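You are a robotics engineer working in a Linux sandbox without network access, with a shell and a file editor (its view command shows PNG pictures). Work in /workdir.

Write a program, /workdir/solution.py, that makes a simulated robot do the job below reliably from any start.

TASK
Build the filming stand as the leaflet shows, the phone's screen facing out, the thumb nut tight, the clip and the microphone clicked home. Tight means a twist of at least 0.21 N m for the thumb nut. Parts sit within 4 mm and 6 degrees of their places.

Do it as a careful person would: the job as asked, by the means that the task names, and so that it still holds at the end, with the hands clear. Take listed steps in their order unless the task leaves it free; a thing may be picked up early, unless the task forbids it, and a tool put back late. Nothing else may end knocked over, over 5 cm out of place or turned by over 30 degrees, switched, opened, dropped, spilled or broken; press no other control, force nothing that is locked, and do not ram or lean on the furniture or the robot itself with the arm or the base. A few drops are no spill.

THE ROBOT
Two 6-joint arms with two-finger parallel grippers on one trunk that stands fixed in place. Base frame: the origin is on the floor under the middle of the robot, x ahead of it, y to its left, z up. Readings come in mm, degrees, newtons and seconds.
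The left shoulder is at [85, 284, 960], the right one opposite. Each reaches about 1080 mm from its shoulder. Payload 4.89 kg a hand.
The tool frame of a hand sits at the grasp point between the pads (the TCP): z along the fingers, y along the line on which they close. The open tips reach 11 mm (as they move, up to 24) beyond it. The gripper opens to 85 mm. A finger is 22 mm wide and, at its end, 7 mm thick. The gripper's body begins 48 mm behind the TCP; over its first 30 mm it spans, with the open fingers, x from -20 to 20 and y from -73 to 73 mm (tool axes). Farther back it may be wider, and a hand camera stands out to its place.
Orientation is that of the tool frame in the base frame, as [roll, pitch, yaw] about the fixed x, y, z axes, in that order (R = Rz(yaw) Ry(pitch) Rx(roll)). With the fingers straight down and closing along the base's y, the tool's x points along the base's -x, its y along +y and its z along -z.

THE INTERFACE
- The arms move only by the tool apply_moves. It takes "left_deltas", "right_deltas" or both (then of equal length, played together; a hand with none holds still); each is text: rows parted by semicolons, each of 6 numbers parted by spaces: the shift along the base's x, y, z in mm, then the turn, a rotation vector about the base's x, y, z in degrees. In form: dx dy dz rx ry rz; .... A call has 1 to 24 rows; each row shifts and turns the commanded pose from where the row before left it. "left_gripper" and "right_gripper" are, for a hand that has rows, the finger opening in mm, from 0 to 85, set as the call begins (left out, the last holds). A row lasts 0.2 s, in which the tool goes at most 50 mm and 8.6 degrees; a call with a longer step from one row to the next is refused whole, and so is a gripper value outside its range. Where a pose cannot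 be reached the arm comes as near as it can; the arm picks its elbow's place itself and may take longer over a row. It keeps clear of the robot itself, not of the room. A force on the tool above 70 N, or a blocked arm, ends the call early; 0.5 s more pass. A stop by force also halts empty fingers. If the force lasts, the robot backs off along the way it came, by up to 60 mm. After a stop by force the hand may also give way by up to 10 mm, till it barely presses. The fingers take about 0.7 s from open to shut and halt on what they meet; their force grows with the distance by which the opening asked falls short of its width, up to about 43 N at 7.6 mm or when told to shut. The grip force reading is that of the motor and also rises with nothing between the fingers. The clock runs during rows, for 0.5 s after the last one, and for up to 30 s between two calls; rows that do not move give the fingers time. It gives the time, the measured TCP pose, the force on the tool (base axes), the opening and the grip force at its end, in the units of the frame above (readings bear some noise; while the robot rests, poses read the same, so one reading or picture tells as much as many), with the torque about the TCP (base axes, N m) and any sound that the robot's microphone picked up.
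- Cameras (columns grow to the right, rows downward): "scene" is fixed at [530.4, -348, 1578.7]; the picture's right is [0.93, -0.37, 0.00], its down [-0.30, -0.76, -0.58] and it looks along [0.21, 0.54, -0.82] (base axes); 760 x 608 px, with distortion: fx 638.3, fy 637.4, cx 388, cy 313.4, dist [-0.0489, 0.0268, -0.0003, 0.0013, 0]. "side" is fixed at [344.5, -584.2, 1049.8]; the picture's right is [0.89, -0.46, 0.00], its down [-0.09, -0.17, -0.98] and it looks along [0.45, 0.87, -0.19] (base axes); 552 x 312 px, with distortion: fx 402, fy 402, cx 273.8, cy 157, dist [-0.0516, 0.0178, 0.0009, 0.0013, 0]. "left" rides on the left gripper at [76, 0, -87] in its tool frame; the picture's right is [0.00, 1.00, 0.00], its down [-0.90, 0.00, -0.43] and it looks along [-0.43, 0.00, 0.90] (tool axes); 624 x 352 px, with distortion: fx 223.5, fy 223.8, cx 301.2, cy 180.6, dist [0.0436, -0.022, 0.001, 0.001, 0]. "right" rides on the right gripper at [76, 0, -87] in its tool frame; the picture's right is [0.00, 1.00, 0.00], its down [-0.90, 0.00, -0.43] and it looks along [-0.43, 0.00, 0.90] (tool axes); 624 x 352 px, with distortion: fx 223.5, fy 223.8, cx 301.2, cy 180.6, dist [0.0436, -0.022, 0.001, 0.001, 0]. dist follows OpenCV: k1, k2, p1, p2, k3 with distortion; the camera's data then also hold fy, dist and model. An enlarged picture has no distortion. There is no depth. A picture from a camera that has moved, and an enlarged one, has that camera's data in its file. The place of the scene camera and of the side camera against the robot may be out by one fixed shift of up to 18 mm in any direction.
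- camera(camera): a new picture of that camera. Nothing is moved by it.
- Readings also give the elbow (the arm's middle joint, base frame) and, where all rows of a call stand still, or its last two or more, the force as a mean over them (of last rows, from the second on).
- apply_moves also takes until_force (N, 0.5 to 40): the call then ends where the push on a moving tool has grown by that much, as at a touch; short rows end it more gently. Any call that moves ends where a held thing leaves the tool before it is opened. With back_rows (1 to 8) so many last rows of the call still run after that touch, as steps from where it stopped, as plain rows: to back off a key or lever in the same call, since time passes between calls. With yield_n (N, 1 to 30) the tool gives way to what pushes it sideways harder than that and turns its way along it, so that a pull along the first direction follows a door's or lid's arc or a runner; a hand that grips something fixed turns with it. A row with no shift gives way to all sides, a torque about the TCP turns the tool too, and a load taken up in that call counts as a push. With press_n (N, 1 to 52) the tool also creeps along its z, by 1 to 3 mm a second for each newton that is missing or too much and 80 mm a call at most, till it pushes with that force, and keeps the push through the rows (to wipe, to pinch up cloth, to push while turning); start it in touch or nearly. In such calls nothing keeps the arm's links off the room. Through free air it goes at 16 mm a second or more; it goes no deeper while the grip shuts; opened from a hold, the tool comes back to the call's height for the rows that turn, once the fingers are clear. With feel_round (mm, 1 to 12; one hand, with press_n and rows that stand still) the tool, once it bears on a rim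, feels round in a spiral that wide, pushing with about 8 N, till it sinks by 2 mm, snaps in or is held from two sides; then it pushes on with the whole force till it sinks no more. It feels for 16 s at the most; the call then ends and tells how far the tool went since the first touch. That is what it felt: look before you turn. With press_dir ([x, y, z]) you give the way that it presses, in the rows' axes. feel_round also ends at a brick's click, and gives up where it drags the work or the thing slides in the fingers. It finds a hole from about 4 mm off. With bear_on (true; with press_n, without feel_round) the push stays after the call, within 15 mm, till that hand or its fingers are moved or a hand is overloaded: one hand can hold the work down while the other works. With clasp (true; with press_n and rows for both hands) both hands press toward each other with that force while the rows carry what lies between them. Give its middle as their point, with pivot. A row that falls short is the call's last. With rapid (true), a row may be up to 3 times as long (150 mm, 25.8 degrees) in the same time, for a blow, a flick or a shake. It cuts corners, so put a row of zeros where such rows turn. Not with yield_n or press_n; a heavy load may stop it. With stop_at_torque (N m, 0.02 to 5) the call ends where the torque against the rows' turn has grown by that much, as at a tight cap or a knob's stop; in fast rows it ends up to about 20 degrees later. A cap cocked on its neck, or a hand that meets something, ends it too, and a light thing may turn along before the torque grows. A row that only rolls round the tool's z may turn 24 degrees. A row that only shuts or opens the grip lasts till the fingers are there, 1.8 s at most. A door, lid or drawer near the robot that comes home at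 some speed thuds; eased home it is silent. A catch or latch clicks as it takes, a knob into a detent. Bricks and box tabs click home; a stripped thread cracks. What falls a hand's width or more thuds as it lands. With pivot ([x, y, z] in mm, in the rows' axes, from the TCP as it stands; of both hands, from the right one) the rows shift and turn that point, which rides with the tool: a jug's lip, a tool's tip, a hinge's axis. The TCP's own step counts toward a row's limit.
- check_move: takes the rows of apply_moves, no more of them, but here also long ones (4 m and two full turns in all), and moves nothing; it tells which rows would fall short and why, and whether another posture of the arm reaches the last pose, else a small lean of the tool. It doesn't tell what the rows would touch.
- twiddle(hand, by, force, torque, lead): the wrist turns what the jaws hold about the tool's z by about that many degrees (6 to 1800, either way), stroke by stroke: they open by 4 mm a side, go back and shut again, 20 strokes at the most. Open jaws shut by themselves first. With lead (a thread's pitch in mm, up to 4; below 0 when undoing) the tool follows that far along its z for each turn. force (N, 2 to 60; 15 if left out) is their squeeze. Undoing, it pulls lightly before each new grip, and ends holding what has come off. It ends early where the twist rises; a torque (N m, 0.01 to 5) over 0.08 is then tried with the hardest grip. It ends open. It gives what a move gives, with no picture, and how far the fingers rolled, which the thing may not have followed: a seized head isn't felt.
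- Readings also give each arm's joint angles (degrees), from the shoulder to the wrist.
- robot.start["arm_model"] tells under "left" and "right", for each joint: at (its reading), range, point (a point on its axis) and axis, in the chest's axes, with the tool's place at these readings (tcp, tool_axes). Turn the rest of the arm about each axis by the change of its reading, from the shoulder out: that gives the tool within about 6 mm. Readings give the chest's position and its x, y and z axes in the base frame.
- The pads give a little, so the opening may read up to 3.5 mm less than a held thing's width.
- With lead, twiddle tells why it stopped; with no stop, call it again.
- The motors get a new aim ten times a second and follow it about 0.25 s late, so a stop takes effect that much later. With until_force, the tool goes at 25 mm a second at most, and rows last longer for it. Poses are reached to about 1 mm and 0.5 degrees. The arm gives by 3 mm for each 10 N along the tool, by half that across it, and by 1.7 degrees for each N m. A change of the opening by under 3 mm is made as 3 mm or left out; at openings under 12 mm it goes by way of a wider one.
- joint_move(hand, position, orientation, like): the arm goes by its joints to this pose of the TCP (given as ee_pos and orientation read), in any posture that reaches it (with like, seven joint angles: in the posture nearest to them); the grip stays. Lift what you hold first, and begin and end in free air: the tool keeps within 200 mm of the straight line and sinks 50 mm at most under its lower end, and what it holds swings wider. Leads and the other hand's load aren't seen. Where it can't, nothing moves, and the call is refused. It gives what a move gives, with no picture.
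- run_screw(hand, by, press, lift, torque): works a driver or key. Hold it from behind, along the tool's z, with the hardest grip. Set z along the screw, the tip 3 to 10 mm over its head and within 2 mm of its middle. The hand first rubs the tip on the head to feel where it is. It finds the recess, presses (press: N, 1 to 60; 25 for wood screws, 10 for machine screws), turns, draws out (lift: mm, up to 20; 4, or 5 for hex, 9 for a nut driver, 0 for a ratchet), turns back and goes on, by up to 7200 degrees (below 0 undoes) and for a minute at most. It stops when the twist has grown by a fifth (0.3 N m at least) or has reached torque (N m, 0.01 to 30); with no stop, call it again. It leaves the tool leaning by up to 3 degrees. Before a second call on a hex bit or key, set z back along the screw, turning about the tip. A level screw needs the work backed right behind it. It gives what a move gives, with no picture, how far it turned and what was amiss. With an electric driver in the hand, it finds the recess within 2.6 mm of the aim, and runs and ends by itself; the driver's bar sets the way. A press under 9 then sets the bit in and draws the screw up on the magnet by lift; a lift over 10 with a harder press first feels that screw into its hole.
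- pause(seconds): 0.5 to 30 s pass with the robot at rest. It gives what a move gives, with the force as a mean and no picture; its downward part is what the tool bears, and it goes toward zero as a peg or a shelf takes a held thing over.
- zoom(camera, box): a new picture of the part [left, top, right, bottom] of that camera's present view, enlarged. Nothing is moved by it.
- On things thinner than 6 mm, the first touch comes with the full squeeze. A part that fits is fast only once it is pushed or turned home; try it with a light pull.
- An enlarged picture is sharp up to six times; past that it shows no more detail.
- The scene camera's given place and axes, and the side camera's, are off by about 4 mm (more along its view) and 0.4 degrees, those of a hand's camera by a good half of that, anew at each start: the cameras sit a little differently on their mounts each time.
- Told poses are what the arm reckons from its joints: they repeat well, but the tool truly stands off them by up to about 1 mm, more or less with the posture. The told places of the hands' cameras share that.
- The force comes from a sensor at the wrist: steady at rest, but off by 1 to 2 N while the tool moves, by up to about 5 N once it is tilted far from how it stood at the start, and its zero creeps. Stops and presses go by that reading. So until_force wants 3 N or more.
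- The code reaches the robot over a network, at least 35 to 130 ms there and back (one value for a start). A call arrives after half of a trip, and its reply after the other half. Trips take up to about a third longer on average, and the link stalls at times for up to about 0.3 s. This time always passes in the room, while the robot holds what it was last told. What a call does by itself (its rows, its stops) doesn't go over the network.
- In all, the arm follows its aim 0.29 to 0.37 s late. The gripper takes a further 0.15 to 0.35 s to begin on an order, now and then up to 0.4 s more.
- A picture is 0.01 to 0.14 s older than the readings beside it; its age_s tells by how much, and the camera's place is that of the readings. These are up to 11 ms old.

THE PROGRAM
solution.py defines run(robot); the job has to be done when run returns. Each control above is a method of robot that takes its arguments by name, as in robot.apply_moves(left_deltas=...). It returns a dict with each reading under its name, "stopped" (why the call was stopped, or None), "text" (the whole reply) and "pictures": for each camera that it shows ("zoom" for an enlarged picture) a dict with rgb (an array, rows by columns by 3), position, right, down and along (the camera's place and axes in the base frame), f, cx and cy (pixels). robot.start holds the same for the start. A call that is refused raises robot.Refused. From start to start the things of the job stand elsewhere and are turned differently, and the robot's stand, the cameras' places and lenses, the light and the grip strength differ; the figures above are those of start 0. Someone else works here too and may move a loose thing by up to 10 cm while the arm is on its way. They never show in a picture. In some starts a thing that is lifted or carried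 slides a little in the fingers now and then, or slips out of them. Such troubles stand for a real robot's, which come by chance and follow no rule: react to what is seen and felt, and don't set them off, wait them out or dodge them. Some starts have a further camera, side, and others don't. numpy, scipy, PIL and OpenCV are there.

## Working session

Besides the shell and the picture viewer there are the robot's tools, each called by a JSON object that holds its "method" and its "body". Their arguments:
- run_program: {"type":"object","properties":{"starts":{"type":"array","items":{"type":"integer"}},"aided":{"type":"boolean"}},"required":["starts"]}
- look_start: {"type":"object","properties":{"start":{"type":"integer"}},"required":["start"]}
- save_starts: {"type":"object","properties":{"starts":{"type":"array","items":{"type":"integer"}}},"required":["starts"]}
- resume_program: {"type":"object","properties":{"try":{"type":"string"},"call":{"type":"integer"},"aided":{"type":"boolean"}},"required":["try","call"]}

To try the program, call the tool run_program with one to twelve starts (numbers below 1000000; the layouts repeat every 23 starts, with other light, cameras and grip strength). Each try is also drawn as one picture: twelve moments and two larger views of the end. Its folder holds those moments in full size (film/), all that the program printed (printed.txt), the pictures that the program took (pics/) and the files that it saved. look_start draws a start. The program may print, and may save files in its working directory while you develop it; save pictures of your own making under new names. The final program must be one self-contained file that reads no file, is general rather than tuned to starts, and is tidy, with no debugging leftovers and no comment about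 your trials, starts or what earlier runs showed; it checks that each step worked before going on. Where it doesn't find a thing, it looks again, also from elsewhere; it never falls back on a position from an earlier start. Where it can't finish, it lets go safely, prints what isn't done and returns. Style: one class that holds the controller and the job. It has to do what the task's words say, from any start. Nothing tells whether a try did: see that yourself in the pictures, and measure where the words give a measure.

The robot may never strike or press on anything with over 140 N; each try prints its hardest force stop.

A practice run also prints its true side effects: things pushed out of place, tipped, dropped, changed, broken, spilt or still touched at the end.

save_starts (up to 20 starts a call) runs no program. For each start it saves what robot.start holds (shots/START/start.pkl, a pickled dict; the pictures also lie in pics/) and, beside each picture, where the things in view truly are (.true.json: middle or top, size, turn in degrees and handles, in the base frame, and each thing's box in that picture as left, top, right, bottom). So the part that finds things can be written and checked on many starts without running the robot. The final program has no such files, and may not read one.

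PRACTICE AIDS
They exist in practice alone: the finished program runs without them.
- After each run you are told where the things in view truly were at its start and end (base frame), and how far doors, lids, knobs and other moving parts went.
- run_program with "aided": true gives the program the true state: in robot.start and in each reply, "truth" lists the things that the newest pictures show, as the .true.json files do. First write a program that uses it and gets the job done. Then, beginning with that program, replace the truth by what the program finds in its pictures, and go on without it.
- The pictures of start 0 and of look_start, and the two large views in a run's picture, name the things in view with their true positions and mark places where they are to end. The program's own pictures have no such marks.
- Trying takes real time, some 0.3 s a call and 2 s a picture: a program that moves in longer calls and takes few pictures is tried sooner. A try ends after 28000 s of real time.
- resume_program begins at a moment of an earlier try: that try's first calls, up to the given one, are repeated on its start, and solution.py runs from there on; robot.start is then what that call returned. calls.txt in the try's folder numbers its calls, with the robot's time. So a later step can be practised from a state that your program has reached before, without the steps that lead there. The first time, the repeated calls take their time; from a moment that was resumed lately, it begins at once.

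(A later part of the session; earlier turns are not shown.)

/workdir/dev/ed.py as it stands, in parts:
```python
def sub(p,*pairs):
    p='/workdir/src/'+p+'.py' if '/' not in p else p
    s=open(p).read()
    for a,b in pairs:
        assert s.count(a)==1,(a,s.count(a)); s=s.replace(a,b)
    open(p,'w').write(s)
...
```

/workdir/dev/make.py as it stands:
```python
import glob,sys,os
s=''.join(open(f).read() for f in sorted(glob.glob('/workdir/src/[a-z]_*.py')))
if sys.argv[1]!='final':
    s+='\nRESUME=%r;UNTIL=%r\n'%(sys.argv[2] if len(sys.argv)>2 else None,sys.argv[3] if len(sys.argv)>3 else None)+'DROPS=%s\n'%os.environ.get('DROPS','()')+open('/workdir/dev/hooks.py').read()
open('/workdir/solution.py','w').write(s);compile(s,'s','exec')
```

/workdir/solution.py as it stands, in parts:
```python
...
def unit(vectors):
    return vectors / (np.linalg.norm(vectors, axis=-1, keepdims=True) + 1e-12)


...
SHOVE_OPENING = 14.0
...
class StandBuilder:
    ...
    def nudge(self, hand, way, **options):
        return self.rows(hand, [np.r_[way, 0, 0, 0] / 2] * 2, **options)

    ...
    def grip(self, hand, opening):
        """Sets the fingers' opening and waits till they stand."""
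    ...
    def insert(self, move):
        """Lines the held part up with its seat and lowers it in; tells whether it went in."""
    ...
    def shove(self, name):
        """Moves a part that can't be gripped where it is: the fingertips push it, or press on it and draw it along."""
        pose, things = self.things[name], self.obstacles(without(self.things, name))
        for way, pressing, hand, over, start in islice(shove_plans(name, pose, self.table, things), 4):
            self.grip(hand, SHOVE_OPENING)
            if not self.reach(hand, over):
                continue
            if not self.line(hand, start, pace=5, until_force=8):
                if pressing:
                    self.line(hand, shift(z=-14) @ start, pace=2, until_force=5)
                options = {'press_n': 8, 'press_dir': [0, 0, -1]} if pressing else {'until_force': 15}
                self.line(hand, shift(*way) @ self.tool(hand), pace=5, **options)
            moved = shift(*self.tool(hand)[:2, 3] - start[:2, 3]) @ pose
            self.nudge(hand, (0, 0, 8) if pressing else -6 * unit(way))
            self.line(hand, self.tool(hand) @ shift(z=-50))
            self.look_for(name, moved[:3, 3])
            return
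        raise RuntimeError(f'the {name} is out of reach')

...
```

```bash
cd /workdir && cat dev/ed.py && python - <<'E'
import sys; sys.path.insert(0,'dev')
from ed import *
sub('z_job',("""            self.nudge(hand, (0, 0, 8) if pressing else -6 * unit(way))
""","""            if pressing:
                self.grip(hand, SHOVE_OPENING + 10)
            self.nudge(hand, (0, 0, 8) if pressing else -6 * unit(way))
"""))
E
python dev/make.py dev && python -c "import ast;ast.parse(open('solution.py').read())" && cat dev/hooks.py && cat dev/odd.sh
```

```text
def sub(p,*pairs):
    p='/workdir/src/'+p+'.py' if '/' not in p else p
    s=open(p).read()
    for a,b in pairs:
        assert s.count(a)==1,(a,s.count(a)); s=s.replace(a,b)
    open(p,'w').write(s)
def swap(p,start,end,new):
    p='/workdir/src/'+p+'.py';s=open(p).read()
    i=s.index(start);j=s.index(end,i);open(p,'w').write(s[:i]+new+s[j:])


# ================================================================ development hooks
import pickle, time, os, traceback, inspect
np.set_printoptions(precision=1, suppress=True, linewidth=200)
SHORT = {'filming stand base': 'base', 'power bank': 'bank', 'stand pole': 'pole', 'cross bar': 'bar', 'thumb nut': 'nut',
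         'phone cradle': 'cradle', 'phone': 'phone', 'phone clip': 'clip', 'video light': 'light', 'light battery': 'battery',
         'warm filter': 'filter', 'microphone': 'mic', 'foam windscreen': 'foam'}
LOG = open('log.txt', 'w'); T0 = time.time(); G = SimpleNamespace(depth=0, n=0, b=None, pic=0)
def log(*a): print('%4d %4.0f %4.0f ' % (G.n, time.time() - T0, G.b.reading['time']) + ' ' * G.depth + ' '.join(map(str, a)), file=LOG, flush=True)
class Spy:
    def __init__(s, r): s.r = r; s.start = r.start; s.truth = {}; s.Refused = r.Refused
    def __getattr__(s, k):
        def f(**a):
            o = getattr(s.r, k)(**a); G.n += 1
            for t in o.get('truth') or []: s.truth[SHORT.get(t['name'], t['name'])] = dict(t, call=G.n)
            keep = [l for l in o['text'].split('\n') if l and not l.startswith(('left_', 'right_', 'time', 'chest', 'truth', 'right joints', 'left joints', 'hardest', 'stops so', 'stopped'))]
            if k != 'zoom' and o['stopped']: keep.append(o['stopped'].replace('the force on the tool changed by as much as was asked', 'touch'))
            if keep and k != 'zoom': log('>>', k, inspect.stack()[3].function, ' | '.join(keep)[:300])
            return o
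        return f
def draw(view, name, pose, im, col, err):
    shape = SHAPES[name]; pose = view.camera @ inverse(view.camera @ err) @ pose
    P = place(pose, shape.point[visible(shape, place(inverse(pose), view.camera[:3, 3]))])
    for u in project(view, P[unblocked(P, view.camera[:3, 3], without(view.things, name)) & in_sight(view, P)])[0].clip(-1e4, 1e4):
        cv2.circle(im, tuple((u * 16).astype(int)), 11, col, -1, cv2.LINE_AA, 4)
def slim(v): return dict(source=v.source, png=v.png, camera=v.camera, f=v.f, centre=v.centre, cover=v.cover.clip(0, 6e4).astype(np.uint16), things=dict(v.things), white=v.white)
def error(name, pose, age=5):
    t = G.b.robot.truth.get(name)
    if not t or t['call'] < G.n - age: return ''
    d = place(pose, SHAPES[name].middle) - t['centre']; per = PERIODS[name] or 1e-9
    return 'err %s yaw %.1f tilt %.1f/%s' % (d, (heading(pose) - t['yaw'] + per / 2) % per - per / 2, lean(pose), t['tilt'])
_make_view = make_view
def make_view(source, picture, *a):
    v = _make_view(source, picture, *a); v.png = cv2.imencode('.png', picture['rgb'])[1]; return v
_fit = fit
def fit(guesses, mounts=None, reach=2.5):
    errors = _fit(guesses, mounts, reach)
    who = inspect.stack()[1].function
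    if who in ('locate', 'gauge', 'offset'):
        G.pic += 1; ims = []; views = []
        for item in guesses:
            old = (G.b.known()[item.name] if item.name in G.b.known() else item.first)
            log('fit%d' % G.pic, item.name, ''.join(v.source[0] for v in item.views), 'sup %.2f/%d' % (item.support, item.seen), to_twist(inverse(item.pivot) @ item.pose @ inverse(old) @ item.pivot), 'RIVAL' * (not np.allclose(old, item.first, atol=1e-3)), error(item.name, item.pose))
            views += [v for v in item.views if not any(v is w for w in views)]
        for v in views:
            im = (255 * (v.tone / 25500.) ** 0.75).astype(np.uint8)
            for item, col in zip(guesses, ((0, 255, 0), (255, 0, 255))):
                if any(v is w for w in item.views): draw(v, item.name, item.pose, im, col, errors[v.source])
            ims.append(cv2.resize(im, (624, 352)) if im.shape[0] < 400 else cv2.resize(im, (440, 352)))
        if ims: cv2.imwrite('fit%03d.jpg' % G.pic, np.hstack(ims)[..., ::-1])
        pickle.dump(dict(views=[slim(v) for v in views], mounts=mounts, reach=reach, truth=dict(G.b.robot.truth),
                         guesses=[dict(name=g.name, pose=g.first, spread=g.spread, pivot=g.pivot, views=[[v is w for w in views].index(True) for v in g.views]) for g in guesses]), open('fit%03d.pkl' % G.pic, 'wb'))
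    return errors
_search = StandBuilder.search
def search(self, name, views, *a, **k):
    pose, score = _search(self, name, views, *a, **k); who = inspect.stack()[1].function
    if who in ('sightings', 'confirm'):
        G.pic += 1; log('search%d' % G.pic, who, name, '%.2f' % score, '' if pose is None else (pose[:3, 3], error(name, pose, 30)), self.robot.truth.get(name, {}).get('centre'))
        pickle.dump(dict(views=[slim(v) for v in views], name=name, a=a, k=k, truth=dict(self.robot.truth), table=self.table, things=self.things, clutter=[] if self.clutter is UNSURVEYED else self.clutter), open('search%03d.pkl' % G.pic, 'wb'))
    if who == 'displaced' and pose is not None:
        e = evidence(name, np.array([self.things[name], pose]), views, 3.0)[0]
        log('check', name, 'old %.2f new %.2f merit %.2f d %.0f' % (*e, score, np.linalg.norm(place(pose, SHAPES[name].middle) - place(self.things[name], SHAPES[name].middle))))
    if who == 'find': G.scores = getattr(G, 'scores', {}); G.scores[name] = G.scores.get(name, []) + [score]
    return pose, score
StandBuilder.search = search
_stock = StandBuilder.take_stock
def take_stock(self, views):
    pickle.dump(dict(views=[slim(v) for v in views], table=self.table, truth=dict(self.robot.truth)), open('survey.pkl', 'wb'))
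    r = _stock(self, views); log('stock', ' '.join(n + ' ' + '>'.join('%.2f' % x for x in v) for n, v in G.scores.items()))
    for n, p in self.things.items():
        t = self.robot.truth.get(n)
        if t and n != 'leaflet' and np.linalg.norm(place(p, SHAPES[n].middle) - t['centre']) > 4: log('WRONG', n, error(n, p, 99))
    return r
StandBuilder.take_stock = take_stock
def brief(x):
    if isinstance(x, SimpleNamespace) and hasattr(x, 'take'): return '<%s %s #%d %s>' % (x.name, x.hand, x.index, 'seat' if x.spot is None else x.spot[:2, 3])
    if isinstance(x, np.ndarray): return str(x[:3, 3] if x.shape == (4, 4) else x if x.size < 7 else '..')
    if isinstance(x, (list, tuple)): return '[%d]' % len(x) if len(x) > 2 or not all(np.isscalar(v) or isinstance(v, np.ndarray) for v in x) else ' '.join(map(brief, x))
    if isinstance(x, dict): return '{}'
    return '%.2f' % x if isinstance(x, float) else str(x)
def wrap(name, mode):
    inner = getattr(StandBuilder, name)
    def outer(self, *a, **k):
        if name == 'bring' and not k and not (RESUME and 0):
            pickle.dump({k: v for k, v in self.__dict__.items() if k not in ('robot', 'reading')}, open('state_%s_%d.pkl' % (a[0], G.n), 'wb'))
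        before = mode == 1 and not k.get('early')
        if before: log(name, *map(brief, a))
        G.depth += before
        try: r = inner(self, *a, **k)
        finally: G.depth -= before
        hand = self.held.hand if self.held else None
        extra = 'F %s w %.1f/%.0f' % (self.force(hand) - self.free, self.width(hand), self.reading[hand + '_finger_force']) if hand and name in ('lower', 'pick_up') else ''
        bad = r is not None and isinstance(r, (bool, np.bool_)) and not r
        if mode == 0 or bad or extra: log('FAIL' * bad, name, *([] if before or name == 'lower' else map(brief, a[:1])), '->', brief(r), extra)
        return r
    setattr(StandBuilder, name, outer)
for _n in ('carry', 'put_down', 'put_back', 'look_for', 'make_room', 'move_base', 'orient', 'shove', 'press_down', 'tighten_again', 'bring', 'give_up'): wrap(_n, 1)
for _n in ('lower', 'tighten', 'offset', 'choose_site'): wrap(_n, 0)
for _n in ('pick_up', 'put_on', 'park', 'go_and_watch', 'locate', 'reach', 'travel', 'can_leave', 'come_over', 'insert', 'secure', 'gauge'): wrap(_n, 2)
_ease = StandBuilder.ease
def ease(self, hand):
    f = self.force(hand) - self.free
    if np.linalg.norm(f) > 4: log('ease', f, 'h %.1f' % self.height_over(self.seat_of(self.held.name)) if self.held and self.held.name in SEATS else '')
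    _ease(self, hand)
StandBuilder.ease = ease
_pick = StandBuilder.pick_up
def pick_up(self, move):
    ok = _pick(self, move); G.dropped = getattr(G, 'dropped', set())
    if ok and move.name in G.drops and move.name not in G.dropped and self.holding():
        G.dropped.add(move.name); rng = np.random.default_rng(G.n); T = self.tool(move.hand)
        way = unit((place(SIDE[move.hand], ARM_FOOT) - T[:3, 3]) * [1, 1, 0]) * 30 + [0, 0, 80]
        self.line(move.hand, shift(*way) @ T); self.line(move.hand, apply_step(self.tool(move.hand), np.r_[0, 0, 0, rng.normal(0, 9, 3)]))
        self.rows(move.hand, np.tile(np.r_[rng.normal(0, 8, 2), 10, 0, 0, 0], (3, 1)), **{move.hand + '_gripper': min(85.0, move.width + 14)})
        self.grip(move.hand, SOFT_GRIPS.get(move.name, 0)); self.slipped = True; log('INJECTED DROP', move.name)
    return ok
StandBuilder.pick_up = pick_up
_bring = StandBuilder.bring
def bring(self, name, early=False):
    if not G.drops: return _bring(self, name, **({'early': True} if early else {}))
    if SEATS[name][0] not in ('base', *self.mounted) and not early: return
    try: _bring(self, name, **({'early': True} if early else {}))
    except RuntimeError as e: log('Error gave up', e); G.depth = 0
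StandBuilder.bring = bring
def verdict(b):
    T = b.robot.truth; out = []
    if 'base' not in T: return
    base = shift(*T['base']['centre'][:2], TABLE_HEIGHT) @ turn('z', T['base']['yaw']); P = {'base': base}
    for n, (p, s, _) in SEATS.items():
        P[n] = P[p] @ s
        if n in T: out.append('%s %.0f' % (n, np.linalg.norm(place(P[n], SHAPES[n].middle) - T[n]['centre'])))
    log('VERDICT', ' '.join(out))
def run(robot):
    b = G.b = StandBuilder.__new__(StandBuilder); spy = Spy(robot)
    key = 0 if RESUME else int(abs(robot.start['right_ee_pos'][0]) * 10 + abs(robot.start['left_ee_pos'][1]) * 10 + robot.start['pictures']['scene']['f'] * 10)
    G.drops = DROPS[key % len(DROPS)] if DROPS else (); b.reading = dict(robot.start, time=0); log('drops', G.drops)
    try:
        if RESUME:
            b.__init__(spy); b.__dict__.update(pickle.load(open(RESUME, 'rb'))); b.reading = robot.pause(seconds=0.5); G.n = int(RESUME[:-4].split('_')[-1]) + 1
            for name in SEATS:
                if name not in b.mounted:
                    b.bring(name)
                    if name == UNTIL: break
        else:
            b.__init__(spy); b.run()
        if spy.truth: b.view('scene', [(0, 0, 1, 1)]); verdict(b)
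    except Exception: traceback.print_exc(file=LOG); print(traceback.format_exc()[-600:])
    print('mounted', len(b.mounted), 'calls', G.n, 'real %.0f' % (time.time() - T0), 'cpu %.0f' % time.process_time()); LOG.close()
#!/bin/bash
# anomalies of runs
for d in "$@"; do for r in runs/$d*; do echo "== $r"; grep -E "FAIL (carry|gauge|secure|insert|locate|pick)|INJECT|shove|WRONG|look_for|search|put_back|press_down|again|VERDICT|Error|left the|heard: [^s]|move_base|choose_site -> \[|carry.*\[|sup 0\.[0-3]|blocked|above 70" $r/log.txt | sed -e 's/; the commanded pose.*//' -e 's/apply_moves //' | cut -c1-150; done; done
```

```bash
cd /workdir && grep -n "SHOVE_OPENING + 10" solution.py src/z_job.py && grep -n "^RESUME\|^DROPS\|^UNTIL" solution.py; cat dev/make.py; ls runs | tail -5
```

```text
solution.py:2405:                self.grip(hand, SHOVE_OPENING + 10)
src/z_job.py:912:                self.grip(hand, SHOVE_OPENING + 10)
2474:RESUME=None;UNTIL=None
2475:DROPS=()
import glob,sys,os
s=''.join(open(f).read() for f in sorted(glob.glob('/workdir/src/[a-z]_*.py')))
if sys.argv[1]!='final':
    s+='\nRESUME=%r;UNTIL=%r\n'%(sys.argv[2] if len(sys.argv)>2 else None,sys.argv[3] if len(sys.argv)>3 else None)+'DROPS=%s\n'%os.environ.get('DROPS','()')+open('/workdir/dev/hooks.py').read()
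open('/workdir/solution.py','w').write(s);compile(s,'s','exec')
025_start40
025_start44
027_start40
028_start40
029_start40
```

{"method": "run_program", "body": {"starts": [34,41,42,43,45,46,47,48,49,50,51,52]}}

```text
start 34: the program ran to its end; ended at 1078 s after 555 calls; force stops 0; side effects: none; picture: runs/030_start34/film.png
truly, at the start (base frame, mm): filming stand base middle [865.0, 64.0, 775.0], turned -93.0 degrees; power bank middle [1012.0, 110.0, 770.0], turned 81.0 degrees; stand pole middle [797.0, 470.0, 812.0], turned 84.0 degrees; cross bar middle [859.0, 241.0, 757.0], turned 174.0 degrees; phone cradle middle [962.0, -119.0, 794.0], turned -99.0 degrees; phone middle [788.0, -172.0, 781.0], turned -75.0 degrees; video light middle [939.0, 392.0, 777.0], turned -121.0 degrees; light battery middle [859.0, 433.0, 768.0], turned 37.0 degrees; warm filter middle [825.0, -162.0, 777.0], turned -75.0 degrees; foam windscreen middle [717.0, 455.0, 763.0], turned -58.0 degrees; thumb nut middle [1017.0, 27.0, 748.0], turned -176.0 degrees; phone clip middle [757.0, 392.0, 748.0], turned -115.0 degrees; microphone middle [851.0, 348.0, 752.0], turned -84.0 degrees; door lever middle [339.0, 672.0, 1021.0], turned to -0.0 degrees (shut 0.0, open 40.0); slotted wooden rest middle [807.0, -167.0, 751.0], turned -75.0 degrees; cheese waffle middle [764.0, -311.0, 789.0]
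truly, at the end (base frame, mm): filming stand base middle [824.0, 84.0, 775.0], turned -105.0 degrees; power bank middle [790.0, 93.0, 786.0], turned 75.0 degrees; stand pole middle [852.0, 76.0, 828.0], turned -105.0 degrees; cross bar middle [829.0, 83.0, 893.0], turned -106.0 degrees; phone cradle middle [806.0, 89.0, 942.0], turned -105.0 degrees; phone middle [806.0, 89.0, 947.0], turned -105.0 degrees; video light middle [824.0, -34.0, 925.0], turned -105.0 degrees; light battery middle [837.0, -38.0, 938.0], turned -105.0 degrees; warm filter middle [803.0, -29.0, 941.0], turned -105.0 degrees; foam windscreen middle [882.0, 185.0, 966.0], turned -136.0 degrees; thumb nut middle [852.0, 76.0, 897.0], turned -178.0 degrees; phone clip middle [809.0, 87.0, 991.0], turned -105.0 degrees; microphone middle [883.0, 186.0, 931.0], turned 134.0 degrees; door lever middle [339.0, 672.0, 1021.0], turned to -0.0 degrees (shut 0.0, open 40.0)
truly, parts that move: door lever turns from 0 (shut) to 40 (open) degrees: -0 at the start, -0 to -0 on the way, -0 at the end
mounted 12 calls 555 real 2157 cpu 282

start 41: the program ran to its end; ended at 1144 s after 602 calls; force stops 0; side effects: none; picture: runs/030_start41/film.png
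truly, at the start (base frame, mm): filming stand base middle [829.0, 88.0, 775.0], turned -95.0 degrees; power bank middle [697.0, 81.0, 770.0], turned 106.0 degrees; stand pole middle [664.0, 166.0, 812.0], turned 19.0 degrees; cross bar middle [789.0, 247.0, 757.0], turned 1.0 degrees; phone cradle middle [943.0, 17.0, 794.0], turned 93.0 degrees; phone middle [749.0, -163.0, 781.0], turned -83.0 degrees; video light middle [710.0, 430.0, 777.0], turned -78.0 degrees; light battery middle [963.0, 273.0, 768.0], turned 151.0 degrees; warm filter middle [787.0, -158.0, 777.0], turned -83.0 degrees; foam windscreen middle [963.0, 515.0, 763.0], turned -73.0 degrees; thumb nut middle [973.0, -141.0, 748.0], turned 16.0 degrees; phone clip middle [816.0, 324.0, 748.0], turned 159.0 degrees; microphone middle [921.0, 376.0, 752.0], turned 8.0 degrees; door lever middle [289.0, 672.0, 1021.0], turned to -0.0 degrees (shut 0.0, open 40.0); slotted wooden rest middle [769.0, -160.0, 751.0], turned -83.0 degrees
truly, at the end (base frame, mm): filming stand base middle [820.0, 89.0, 775.0], turned -95.0 degrees; power bank middle [783.0, 92.0, 786.0], turned 85.0 degrees; stand pole middle [849.0, 86.0, 828.0], turned -95.0 degrees; cross bar middle [825.0, 88.0, 893.0], turned -95.0 degrees; phone cradle middle [801.0, 90.0, 942.0], turned -95.0 degrees; phone middle [801.0, 89.0, 947.0], turned -95.0 degrees; video light middle [841.0, -29.0, 925.0], turned -94.0 degrees; light battery middle [855.0, -30.0, 938.0], turned 85.0 degrees; warm filter middle [820.0, -27.0, 941.0], turned -94.0 degrees; foam windscreen middle [859.0, 200.0, 966.0], turned -100.0 degrees; thumb nut middle [849.0, 86.0, 897.0], turned -26.0 degrees; phone clip middle [805.0, 89.0, 991.0], turned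 -95.0 degrees; microphone middle [859.0, 199.0, 930.0], turned 143.0 degrees; cheese waffle middle [714.0, -377.0, 789.0]; cheese waffle middle [714.0, -311.0, 789.0]; sausage patty middle [730.0, -507.0, 759.0], turned -90.0 degrees
truly, parts that move: door lever turns from 0 (shut) to 40 (open) degrees: -0 at the start, -0 to -0 on the way, -0 at the end
mounted 12 calls 602 real 2290 cpu 319

start 42: the program ran to its end; ended at 1176 s after 610 calls; force stops 0; side effects: none; picture: runs/030_start42/film.png
truly, at the start (base frame, mm): filming stand base middle [856.0, 98.0, 775.0], turned 98.0 degrees; power bank middle [696.0, -32.0, 770.0], turned 2.0 degrees; stand pole middle [955.0, 403.0, 812.0], turned -159.0 degrees; cross bar middle [670.0, 329.0, 757.0], turned -91.0 degrees; phone cradle middle [862.0, -159.0, 794.0], turned 78.0 degrees; phone middle [743.0, -138.0, 781.0], turned -85.0 degrees; video light middle [825.0, 348.0, 777.0], turned 114.0 degrees; light battery middle [648.0, 22.0, 768.0], turned -8.0 degrees; warm filter middle [782.0, -134.0, 777.0], turned -85.0 degrees; foam windscreen middle [785.0, 495.0, 763.0], turned -34.0 degrees; thumb nut middle [785.0, 244.0, 748.0], turned -92.0 degrees; phone clip middle [955.0, -20.0, 748.0], turned -95.0 degrees; microphone middle [946.0, 319.0, 752.0], turned -101.0 degrees; door lever middle [289.0, 672.0, 1021.0], turned to -0.0 degrees (shut 0.0, open 40.0); slotted wooden rest middle [763.0, -136.0, 751.0], turned -85.0 degrees; cheese waffle middle [714.0, -311.0, 789.0]
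truly, at the end (base frame, mm): filming stand base middle [856.0, 98.0, 775.0], turned 98.0 degrees; power bank middle [893.0, 102.0, 786.0], turned -82.0 degrees; stand pole middle [827.0, 94.0, 828.0], turned 98.0 degrees; cross bar middle [852.0, 97.0, 893.0], turned 97.0 degrees; phone cradle middle [875.0, 101.0, 942.0], turned 97.0 degrees; phone middle [876.0, 102.0, 947.0], turned 97.0 degrees; video light middle [811.0, 207.0, 925.0], turned 97.0 degrees; light battery middle [798.0, 205.0, 938.0], turned 97.0 degrees; warm filter middle [832.0, 211.0, 940.0], turned -83.0 degrees; foam windscreen middle [842.0, -18.0, 966.0], turned -140.0 degrees; thumb nut middle [827.0, 95.0, 897.0], turned -155.0 degrees; phone clip middle [872.0, 100.0, 991.0], turned 97.0 degrees; microphone middle [841.0, -19.0, 931.0], turned 137.0 degrees; cheese waffle middle [714.0, -377.0, 789.0]; cheese waffle middle [714.0, -311.0, 789.0]; door lever middle [289.0, 672.0, 1021.0], turned to -0.0 degrees (shut 0.0, open 40.0)
truly, parts that move: door lever turns from 0 (shut) to 40 (open) degrees: -0 at the start, -0 to -0 on the way, -0 at the end
mounted 12 calls 610 real 2292 cpu 308

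start 43: the program ran to its end; ended at 1153 s after 563 calls; force stops 0; side effects: none; picture: runs/030_start43/film.png
truly, at the start (base frame, mm): filming stand base middle [892.0, 65.0, 775.0], turned 73.0 degrees; power bank middle [682.0, -110.0, 770.0], turned 25.0 degrees; stand pole middle [953.0, 416.0, 812.0], turned -14.0 degrees; cross bar middle [845.0, 268.0, 757.0], turned -14.0 degrees; phone cradle middle [995.0, -154.0, 794.0], turned 77.0 degrees; phone middle [792.0, -168.0, 781.0], turned -109.0 degrees; video light middle [703.0, 424.0, 777.0], turned -106.0 degrees; light battery middle [811.0, 371.0, 768.0], turned 25.0 degrees; warm filter middle [828.0, -180.0, 777.0], turned -109.0 degrees; foam windscreen middle [858.0, 501.0, 763.0], turned -59.0 degrees; thumb nut middle [713.0, 68.0, 748.0], turned 85.0 degrees; phone clip middle [655.0, -20.0, 748.0], turned -11.0 degrees; microphone middle [718.0, 525.0, 752.0], turned -161.0 degrees; door lever middle [289.0, 672.0, 1021.0], turned to -0.0 degrees (shut 0.0, open 40.0); cheese waffle middle [714.0, -311.0, 789.0]; slotted wooden rest middle [811.0, -174.0, 751.0], turned -109.0 degrees
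truly, at the end (base frame, mm): filming stand base middle [793.0, 25.0, 775.0], turned 72.0 degrees; power bank middle [828.0, 15.0, 786.0], turned 73.0 degrees; stand pole middle [764.0, 35.0, 828.0], turned -107.0 degrees; cross bar middle [788.0, 27.0, 893.0], turned 72.0 degrees; phone cradle middle [811.0, 20.0, 942.0], turned 72.0 degrees; phone middle [811.0, 20.0, 947.0], turned 72.0 degrees; video light middle [798.0, 144.0, 925.0], turned 71.0 degrees; light battery middle [785.0, 149.0, 938.0], turned -109.0 degrees; warm filter middle [818.0, 139.0, 940.0], turned -109.0 degrees; foam windscreen middle [730.0, -74.0, 966.0], turned 117.0 degrees; thumb nut middle [765.0, 35.0, 897.0], turned 137.0 degrees; phone clip middle [807.0, 22.0, 991.0], turned 72.0 degrees; microphone middle [730.0, -73.0, 931.0], turned 172.0 degrees; cheese waffle middle [714.0, -377.0, 789.0]; cheese waffle middle [714.0, -311.0, 789.0]; door lever middle [289.0, 672.0, 1021.0], turned to -0.0 degrees (shut 0.0, open 40.0)
truly, parts that move: door lever turns from 0 (shut) to 40 (open) degrees: -0 at the start, -0 to -0 on the way, -0 at the end
mounted 12 calls 563 real 2351 cpu 359

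start 45: the program ran to its end; ended at 1224 s after 629 calls; force stops 0; side effects: none; picture: runs/030_start45/film.png
truly, at the start (base frame, mm): filming stand base middle [847.0, 69.0, 775.0], turned 1.0 degrees; power bank middle [654.0, -110.0, 770.0], turned -76.0 degrees; stand pole middle [878.0, 381.0, 812.0], turned -9.0 degrees; cross bar middle [761.0, 264.0, 757.0], turned 174.0 degrees; phone cradle middle [935.0, -142.0, 794.0], turned 77.0 degrees; phone middle [758.0, -137.0, 781.0], turned -104.0 degrees; video light middle [785.0, 465.0, 777.0], turned -35.0 degrees; light battery middle [685.0, 130.0, 768.0], turned 97.0 degrees; warm filter middle [795.0, -146.0, 777.0], turned -104.0 degrees; foam windscreen middle [664.0, 552.0, 763.0], turned 129.0 degrees; thumb nut middle [727.0, 1.0, 748.0], turned 127.0 degrees; phone clip middle [650.0, 41.0, 748.0], turned 147.0 degrees; microphone middle [902.0, 465.0, 752.0], turned 21.0 degrees; door lever middle [289.0, 672.0, 1021.0], turned to -0.0 degrees (shut 0.0, open 40.0); slotted wooden rest middle [777.0, -142.0, 751.0], turned -104.0 degrees; cheese waffle middle [714.0, -311.0, 789.0]
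truly, at the end (base frame, mm): filming stand base middle [856.0, 78.0, 775.0], turned 13.0 degrees; power bank middle [865.0, 44.0, 786.0], turned -167.0 degrees; stand pole middle [850.0, 107.0, 828.0], turned 13.0 degrees; cross bar middle [856.0, 82.0, 893.0], turned 13.0 degrees; phone cradle middle [861.0, 59.0, 942.0], turned 14.0 degrees; phone middle [862.0, 60.0, 947.0], turned 13.0 degrees; video light middle [961.0, 135.0, 925.0], turned 14.0 degrees; light battery middle [958.0, 148.0, 938.0], turned 14.0 degrees; warm filter middle [966.0, 114.0, 941.0], turned 14.0 degrees; foam windscreen middle [739.0, 80.0, 966.0], turned -11.0 degrees; thumb nut middle [850.0, 106.0, 897.0], turned -85.0 degrees; phone clip middle [860.0, 63.0, 991.0], turned 13.0 degrees; microphone middle [739.0, 80.0, 930.0], turned 140.0 degrees; door lever middle [289.0, 672.0, 1021.0], turned to -0.0 degrees (shut 0.0, open 40.0); cheese waffle middle [714.0, -377.0, 789.0]; cheese waffle middle [714.0, -311.0, 789.0]
truly, parts that move: door lever turns from 0 (shut) to 40 (open) degrees: -0 at the start, -0 to -0 on the way, -0 at the end
mounted 12 calls 629 real 2358 cpu 344

start 46: the program ran to its end; ended at 1091 s after 557 calls; force stops 0; side effects: none; picture: runs/030_start46/film.png
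truly, at the start (base frame, mm): filming stand base middle [780.0, 81.0, 775.0], turned 95.0 degrees; power bank middle [698.0, -100.0, 770.0], turned -146.0 degrees; stand pole middle [850.0, 466.0, 812.0], turned 47.0 degrees; cross bar middle [775.0, 233.0, 757.0], turned 4.0 degrees; phone cradle middle [897.0, 12.0, 794.0], turned 97.0 degrees; phone middle [800.0, -157.0, 781.0], turned -81.0 degrees; video light middle [825.0, 355.0, 777.0], turned 71.0 degrees; light battery middle [672.0, 562.0, 768.0], turned -156.0 degrees; warm filter middle [838.0, -151.0, 777.0], turned -81.0 degrees; foam windscreen middle [663.0, 131.0, 763.0], turned -74.0 degrees; thumb nut middle [959.0, 35.0, 748.0], turned -56.0 degrees; phone clip middle [671.0, 17.0, 748.0], turned -40.0 degrees; microphone middle [945.0, 347.0, 752.0], turned 53.0 degrees; cheese waffle middle [714.0, -311.0, 789.0]; slotted wooden rest middle [820.0, -154.0, 751.0], turned -81.0 degrees; door lever middle [289.0, 672.0, 1021.0], turned to -0.0 degrees (shut 0.0, open 40.0)
truly, at the end (base frame, mm): filming stand base middle [760.0, 81.0, 775.0], turned 95.0 degrees; power bank middle [796.0, 84.0, 786.0], turned -85.0 degrees; stand pole middle [730.0, 79.0, 828.0], turned 95.0 degrees; cross bar middle [755.0, 81.0, 893.0], turned 94.0 degrees; phone cradle middle [779.0, 82.0, 942.0], turned 94.0 degrees; phone middle [778.0, 83.0, 947.0], turned 95.0 degrees; video light middle [720.0, 192.0, 925.0], turned 93.0 degrees; light battery middle [706.0, 191.0, 938.0], turned 93.0 degrees; warm filter middle [741.0, 194.0, 941.0], turned -87.0 degrees; foam windscreen middle [739.0, -35.0, 966.0], turned -38.0 degrees; thumb nut middle [731.0, 79.0, 897.0], turned -69.0 degrees; phone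 clip middle [775.0, 82.0, 991.0], turned 95.0 degrees; microphone middle [739.0, -35.0, 931.0], turned 162.0 degrees; door lever middle [289.0, 672.0, 1021.0], turned to -0.0 degrees (shut 0.0, open 40.0)
truly, parts that move: door lever turns from 0 (shut) to 40 (open) degrees: -0 at the start, -0 to -0 on the way, -0 at the end
mounted 12 calls 557 real 2289 cpu 388

start 47: the program ran to its end; ended at 1064 s after 562 calls; force stops 0; side effects: none; picture: runs/030_start47/film.png
truly, at the start (base frame, mm): filming stand base middle [816.0, 95.0, 775.0], turned 149.0 degrees; power bank middle [883.0, -67.0, 770.0], turned -59.0 degrees; stand pole middle [775.0, 335.0, 812.0], turned -6.0 degrees; cross bar middle [795.0, 245.0, 757.0], turned 0.0 degrees; phone cradle middle [965.0, -90.0, 794.0], turned 98.0 degrees; phone middle [755.0, -133.0, 781.0], turned -81.0 degrees; video light middle [785.0, 504.0, 777.0], turned 72.0 degrees; light battery middle [917.0, 429.0, 768.0], turned -72.0 degrees; warm filter middle [793.0, -127.0, 777.0], turned -81.0 degrees; foam windscreen middle [703.0, 346.0, 763.0], turned 16.0 degrees; thumb nut middle [1005.0, 101.0, 748.0], turned 13.0 degrees; phone clip middle [654.0, 17.0, 748.0], turned -163.0 degrees; microphone middle [967.0, 365.0, 752.0], turned -175.0 degrees; door lever middle [289.0, 672.0, 1021.0], turned to -0.0 degrees (shut 0.0, open 40.0); slotted wooden rest middle [775.0, -130.0, 751.0], turned -81.0 degrees; cheese waffle middle [714.0, -311.0, 789.0]
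truly, at the end (base frame, mm): filming stand base middle [806.0, 104.0, 775.0], turned 149.0 degrees; power bank middle [825.0, 135.0, 786.0], turned -31.0 degrees; stand pole middle [791.0, 79.0, 828.0], turned -31.0 degrees; cross bar middle [803.0, 100.0, 893.0], turned 148.0 degrees; phone cradle middle [816.0, 121.0, 942.0], turned 149.0 degrees; phone middle [815.0, 122.0, 947.0], turned 149.0 degrees; video light middle [692.0, 137.0, 924.0], turned 149.0 degrees; light battery middle [686.0, 125.0, 938.0], turned -31.0 degrees; warm filter middle [704.0, 155.0, 940.0], turned -31.0 degrees; foam windscreen middle [888.0, 20.0, 967.0], turned -11.0 degrees; thumb nut middle [791.0, 80.0, 897.0], turned -5.0 degrees; phone clip middle [813.0, 118.0, 991.0], turned 150.0 degrees; microphone middle [888.0, 20.0, 931.0], turned -129.0 degrees; door lever middle [289.0, 672.0, 1021.0], turned to -0.0 degrees (shut 0.0, open 40.0)
truly, parts that move: door lever turns from 0 (shut) to 40 (open) degrees: -0 at the start, -0 to -0 on the way, -0 at the end
mounted 12 calls 562 real 2049 cpu 278

start 48: the program ran to its end; ended at 919 s after 439 calls; force stops 0; side effects: none; picture: runs/030_start48/film.png
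truly, at the start (base frame, mm): filming stand base middle [606.0, -618.0, 775.0], turned -54.0 degrees; power bank middle [240.0, -689.0, 770.0], turned -164.0 degrees; stand pole middle [812.0, -227.0, 812.0], turned 75.0 degrees; cross bar middle [648.0, -419.0, 757.0], turned -46.0 degrees; phone cradle middle [523.0, -813.0, 794.0], turned -159.0 degrees; phone middle [398.0, -666.0, 781.0], turned -153.0 degrees; video light middle [762.0, -361.0, 777.0], turned -126.0 degrees; light battery middle [466.0, -531.0, 768.0], turned 144.0 degrees; warm filter middle [416.0, -700.0, 777.0], turned -153.0 degrees; foam windscreen middle [824.0, -476.0, 763.0], turned 179.0 degrees; thumb nut middle [309.0, -603.0, 748.0], turned -167.0 degrees; phone clip middle [678.0, -309.0, 748.0], turned 0.0 degrees; microphone middle [504.0, -445.0, 752.0], turned -85.0 degrees; door lever middle [609.0, 200.0, 1021.0], turned to -0.0 degrees (shut 0.0, open 40.0); slotted wooden rest middle [407.0, -684.0, 751.0], turned -153.0 degrees
truly, at the end (base frame, mm): filming stand base middle [606.0, -618.0, 775.0], turned -54.0 degrees; power bank middle [576.0, -640.0, 786.0], turned -54.0 degrees; stand pole middle [630.0, -600.0, 828.0], turned -54.0 degrees; cross bar middle [610.0, -615.0, 893.0], turned -54.0 degrees; phone cradle middle [590.0, -629.0, 942.0], turned -54.0 degrees; phone middle [591.0, -629.0, 947.0], turned -54.0 degrees; video light middle [698.0, -692.0, 925.0], turned -54.0 degrees; light battery middle [709.0, -685.0, 938.0], turned -54.0 degrees; warm filter middle [681.0, -705.0, 941.0], turned -54.0 degrees; foam windscreen middle [563.0, -508.0, 966.0], turned 156.0 degrees; thumb nut middle [630.0, -601.0, 897.0], turned -133.0 degrees;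 phone clip middle [594.0, -627.0, 991.0], turned -54.0 degrees; microphone middle [563.0, -508.0, 931.0], turned 24.0 degrees; door middle [404.0, 404.0, 999.0], turned to 0.0 degrees (shut 0.0, open 100.0); slotted wooden rest middle [407.0, -684.0, 751.0], turned -153.0 degrees; door lever middle [609.0, 200.0, 1021.0], turned to -0.0 degrees (shut 0.0, open 40.0)
truly, parts that move: door lever turns from 0 (shut) to 40 (open) degrees: -0 at the start, -0 to -0 on the way, -0 at the end; door turns from 0 (shut) to 100 (open) degrees: 0 at the start, 0 to 0 on the way, 0 at the end
mounted 12 calls 439 real 1767 cpu 229

start 49: the program ran to its end; ended at 1172 s after 590 calls; force stops 0; side effects: none; picture: runs/030_start49/film.png
truly, at the start (base frame, mm): filming stand base middle [827.0, 43.0, 775.0], turned 69.0 degrees; power bank middle [738.0, -211.0, 770.0], turned -120.0 degrees; stand pole middle [1015.0, 283.0, 812.0], turned 17.0 degrees; cross bar middle [862.0, 198.0, 757.0], turned 1.0 degrees; phone cradle middle [963.0, 5.0, 794.0], turned -92.0 degrees; phone middle [835.0, -160.0, 781.0], turned -87.0 degrees; video light middle [811.0, 302.0, 777.0], turned -134.0 degrees; light battery middle [937.0, 497.0, 768.0], turned 79.0 degrees; warm filter middle [874.0, -158.0, 777.0], turned -87.0 degrees; foam windscreen middle [714.0, 467.0, 763.0], turned -10.0 degrees; thumb nut middle [1016.0, -89.0, 748.0], turned 179.0 degrees; phone clip middle [683.0, -36.0, 748.0], turned 128.0 degrees; microphone middle [894.0, 415.0, 752.0], turned -136.0 degrees; door lever middle [339.0, 622.0, 1021.0], turned to -0.0 degrees (shut 0.0, open 40.0); slotted wooden rest middle [855.0, -159.0, 751.0], turned -87.0 degrees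; cheese waffle middle [764.0, -361.0, 789.0]
truly, at the end (base frame, mm): filming stand base middle [827.0, 54.0, 775.0], turned 70.0 degrees; power bank middle [861.0, 42.0, 786.0], turned 70.0 degrees; stand pole middle [800.0, 65.0, 828.0], turned 70.0 degrees; cross bar middle [823.0, 56.0, 893.0], turned 69.0 degrees; phone cradle middle [845.0, 48.0, 942.0], turned 69.0 degrees; phone middle [845.0, 48.0, 947.0], turned 69.0 degrees; video light middle [839.0, 172.0, 925.0], turned 69.0 degrees; light battery middle [827.0, 178.0, 938.0], turned -111.0 degrees; warm filter middle [859.0, 166.0, 941.0], turned -111.0 degrees; foam windscreen middle [759.0, -42.0, 966.0], turned -48.0 degrees; thumb nut middle [800.0, 65.0, 897.0], turned -113.0 degrees; phone clip middle [842.0, 49.0, 991.0], turned 70.0 degrees; microphone middle [759.0, -41.0, 931.0], turned 132.0 degrees; cheese waffle middle [764.0, -427.0, 789.0]; cheese waffle middle [764.0, -361.0, 789.0]; waffle stand middle [765.0, -395.0, 766.0], turned -90.0 degrees
truly, parts that move: door lever turns from 0 (shut) to 40 (open) degrees: -0 at the start, -0 to -0 on the way, -0 at the end
mounted 12 calls 590 real 2298 cpu 316

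start 50: the program ran to its end; ended at 1109 s after 527 calls; force stops 0; side effects: none; picture: runs/030_start50/film.png
truly, at the start (base frame, mm): filming stand base middle [804.0, 112.0, 775.0], turned 9.0 degrees; power bank middle [730.0, -171.0, 770.0], turned 70.0 degrees; stand pole middle [887.0, 448.0, 812.0], turned -130.0 degrees; cross bar middle [778.0, 273.0, 757.0], turned -6.0 degrees; phone cradle middle [905.0, -201.0, 794.0], turned 180.0 degrees; phone middle [812.0, -67.0, 781.0], turned -80.0 degrees; video light middle [777.0, 491.0, 777.0], turned 1.0 degrees; light battery middle [817.0, 410.0, 768.0], turned 90.0 degrees; warm filter middle [850.0, -60.0, 777.0], turned -80.0 degrees; foam windscreen middle [950.0, 306.0, 763.0], turned 1.0 degrees; thumb nut middle [960.0, -23.0, 748.0], turned 100.0 degrees; phone clip middle [681.0, 40.0, 748.0], turned 90.0 degrees; microphone middle [650.0, 404.0, 752.0], turned -1.0 degrees; door lever middle [289.0, 672.0, 1021.0], turned to -0.0 degrees (shut 0.0, open 40.0); slotted wooden rest middle [832.0, -64.0, 751.0], turned -80.0 degrees; cheese waffle middle [714.0, -311.0, 789.0]
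truly, at the end (base frame, mm): filming stand base middle [784.0, 112.0, 775.0], turned -3.0 degrees; power bank middle [783.0, 76.0, 786.0], turned -3.0 degrees; stand pole middle [786.0, 142.0, 828.0], turned 177.0 degrees; cross bar middle [785.0, 117.0, 893.0], turned -3.0 degrees; phone cradle middle [784.0, 93.0, 942.0], turned -3.0 degrees; phone middle [784.0, 94.0, 947.0], turned -3.0 degrees; video light middle [901.0, 137.0, 924.0], turned -3.0 degrees; light battery middle [902.0, 150.0, 937.0], turned -4.0 degrees; warm filter middle [900.0, 117.0, 940.0], turned 177.0 degrees; foam windscreen middle [674.0, 147.0, 967.0], turned -22.0 degrees; thumb nut middle [786.0, 141.0, 897.0], turned -15.0 degrees; phone clip middle [785.0, 97.0, 991.0], turned -3.0 degrees; microphone middle [673.0, 148.0, 931.0], turned -177.0 degrees; door lever middle [289.0, 672.0, 1021.0], turned to -0.0 degrees (shut 0.0, open 40.0)
truly, parts that move: door lever turns from 0 (shut) to 40 (open) degrees: -0 at the start, -0 to -0 on the way, -0 at the end
mounted 12 calls 527 real 2193 cpu 307

start 51: the program ran to its end; ended at 1119 s after 569 calls; force stops 0; side effects: none; picture: runs/030_start51/film.png
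truly, at the start (base frame, mm): filming stand base middle [848.0, 72.0, 775.0], turned -87.0 degrees; power bank middle [715.0, 121.0, 770.0], turned -171.0 degrees; stand pole middle [860.0, 372.0, 812.0], turned -1.0 degrees; cross bar middle [842.0, 241.0, 757.0], turned 1.0 degrees; phone cradle middle [1022.0, -146.0, 794.0], turned 19.0 degrees; phone middle [684.0, -117.0, 781.0], turned -82.0 degrees; video light middle [696.0, 471.0, 777.0], turned -27.0 degrees; light battery middle [783.0, -70.0, 768.0], turned 42.0 degrees; warm filter middle [722.0, -111.0, 777.0], turned -82.0 degrees; foam windscreen middle [859.0, 454.0, 763.0], turned 67.0 degrees; thumb nut middle [964.0, 55.0, 748.0], turned 92.0 degrees; phone clip middle [686.0, 376.0, 748.0], turned -143.0 degrees; microphone middle [768.0, 362.0, 752.0], turned -164.0 degrees; slotted wooden rest middle [704.0, -114.0, 751.0], turned -82.0 degrees; cheese waffle middle [714.0, -311.0, 789.0]; door lever middle [289.0, 672.0, 1021.0], turned to -0.0 degrees (shut 0.0, open 40.0)
truly, at the end (base frame, mm): filming stand base middle [828.0, 92.0, 775.0], turned -112.0 degrees; power bank middle [795.0, 105.0, 786.0], turned 68.0 degrees; stand pole middle [856.0, 80.0, 828.0], turned -112.0 degrees; cross bar middle [833.0, 90.0, 893.0], turned -113.0 degrees; phone cradle middle [811.0, 99.0, 942.0], turned -112.0 degrees; phone middle [810.0, 98.0, 947.0], turned -112.0 degrees; video light middle [814.0, -26.0, 925.0], turned -112.0 degrees; light battery middle [826.0, -31.0, 938.0], turned -112.0 degrees; warm filter middle [794.0, -18.0, 941.0], turned -112.0 degrees; foam windscreen middle [900.0, 185.0, 966.0], turned -40.0 degrees; thumb nut middle [855.0, 80.0, 897.0], turned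 5.0 degrees; phone clip middle [814.0, 97.0, 991.0], turned -112.0 degrees; microphone middle [899.0, 185.0, 930.0], turned 111.0 degrees; cheese waffle middle [714.0, -377.0, 789.0]; cheese waffle middle [714.0, -311.0, 789.0]; sausage patty middle [730.0, -507.0, 759.0], turned -90.0 degrees
truly, parts that move: door lever turns from 0 (shut) to 40 (open) degrees: -0 at the start, -0 to -0 on the way, -0 at the end
mounted 12 calls 569 real 2187 cpu 287

start 52: the program ran to its end; ended at 1319 s after 683 calls; force stops 0; side effects: none; picture: runs/030_start52/film.png
truly, at the start (base frame, mm): filming stand base middle [815.0, 54.0, 775.0], turned 96.0 degrees; power bank middle [659.0, -224.0, 770.0], turned -122.0 degrees; stand pole middle [940.0, 356.0, 812.0], turned 3.0 degrees; cross bar middle [858.0, 225.0, 757.0], turned 0.0 degrees; phone cradle middle [1007.0, -111.0, 794.0], turned 82.0 degrees; phone middle [749.0, -136.0, 781.0], turned -92.0 degrees; video light middle [741.0, 433.0, 777.0], turned 131.0 degrees; light battery middle [709.0, 520.0, 768.0], turned 139.0 degrees; warm filter middle [787.0, -137.0, 777.0], turned -92.0 degrees; foam windscreen middle [673.0, 12.0, 763.0], turned -67.0 degrees; thumb nut middle [876.0, 321.0, 748.0], turned -134.0 degrees; phone clip middle [936.0, -23.0, 748.0], turned 40.0 degrees; microphone middle [916.0, 485.0, 752.0], turned -177.0 degrees; door lever middle [289.0, 672.0, 1021.0], turned to -0.0 degrees (shut 0.0, open 40.0); slotted wooden rest middle [769.0, -137.0, 751.0], turned -92.0 degrees; cheese waffle middle [714.0, -311.0, 789.0]
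truly, at the end (base frame, mm): filming stand base middle [815.0, 54.0, 775.0], turned 96.0 degrees; power bank middle [850.0, 57.0, 786.0], turned 96.0 degrees; stand pole middle [786.0, 51.0, 828.0], turned 96.0 degrees; cross bar middle [810.0, 53.0, 893.0], turned 96.0 degrees; phone cradle middle [834.0, 56.0, 942.0], turned 96.0 degrees; phone middle [835.0, 57.0, 947.0], turned 96.0 degrees; video light middle [772.0, 164.0, 925.0], turned 96.0 degrees; light battery middle [759.0, 163.0, 938.0], turned 96.0 degrees; warm filter middle [793.0, 166.0, 940.0], turned 96.0 degrees; foam windscreen middle [798.0, -61.0, 966.0], turned 57.0 degrees; thumb nut middle [786.0, 51.0, 897.0], turned -35.0 degrees; phone clip middle [831.0, 56.0, 991.0], turned 96.0 degrees; microphone middle [798.0, -62.0, 931.0], turned 139.0 degrees; door lever middle [289.0, 672.0, 1021.0], turned to -0.0 degrees (shut 0.0, open 40.0)
truly, parts that move: door lever turns from 0 (shut) to 40 (open) degrees: -0 at the start, -0 to -0 on the way, -0 at the end
mounted 12 calls 683 real 2655 cpu 478
```

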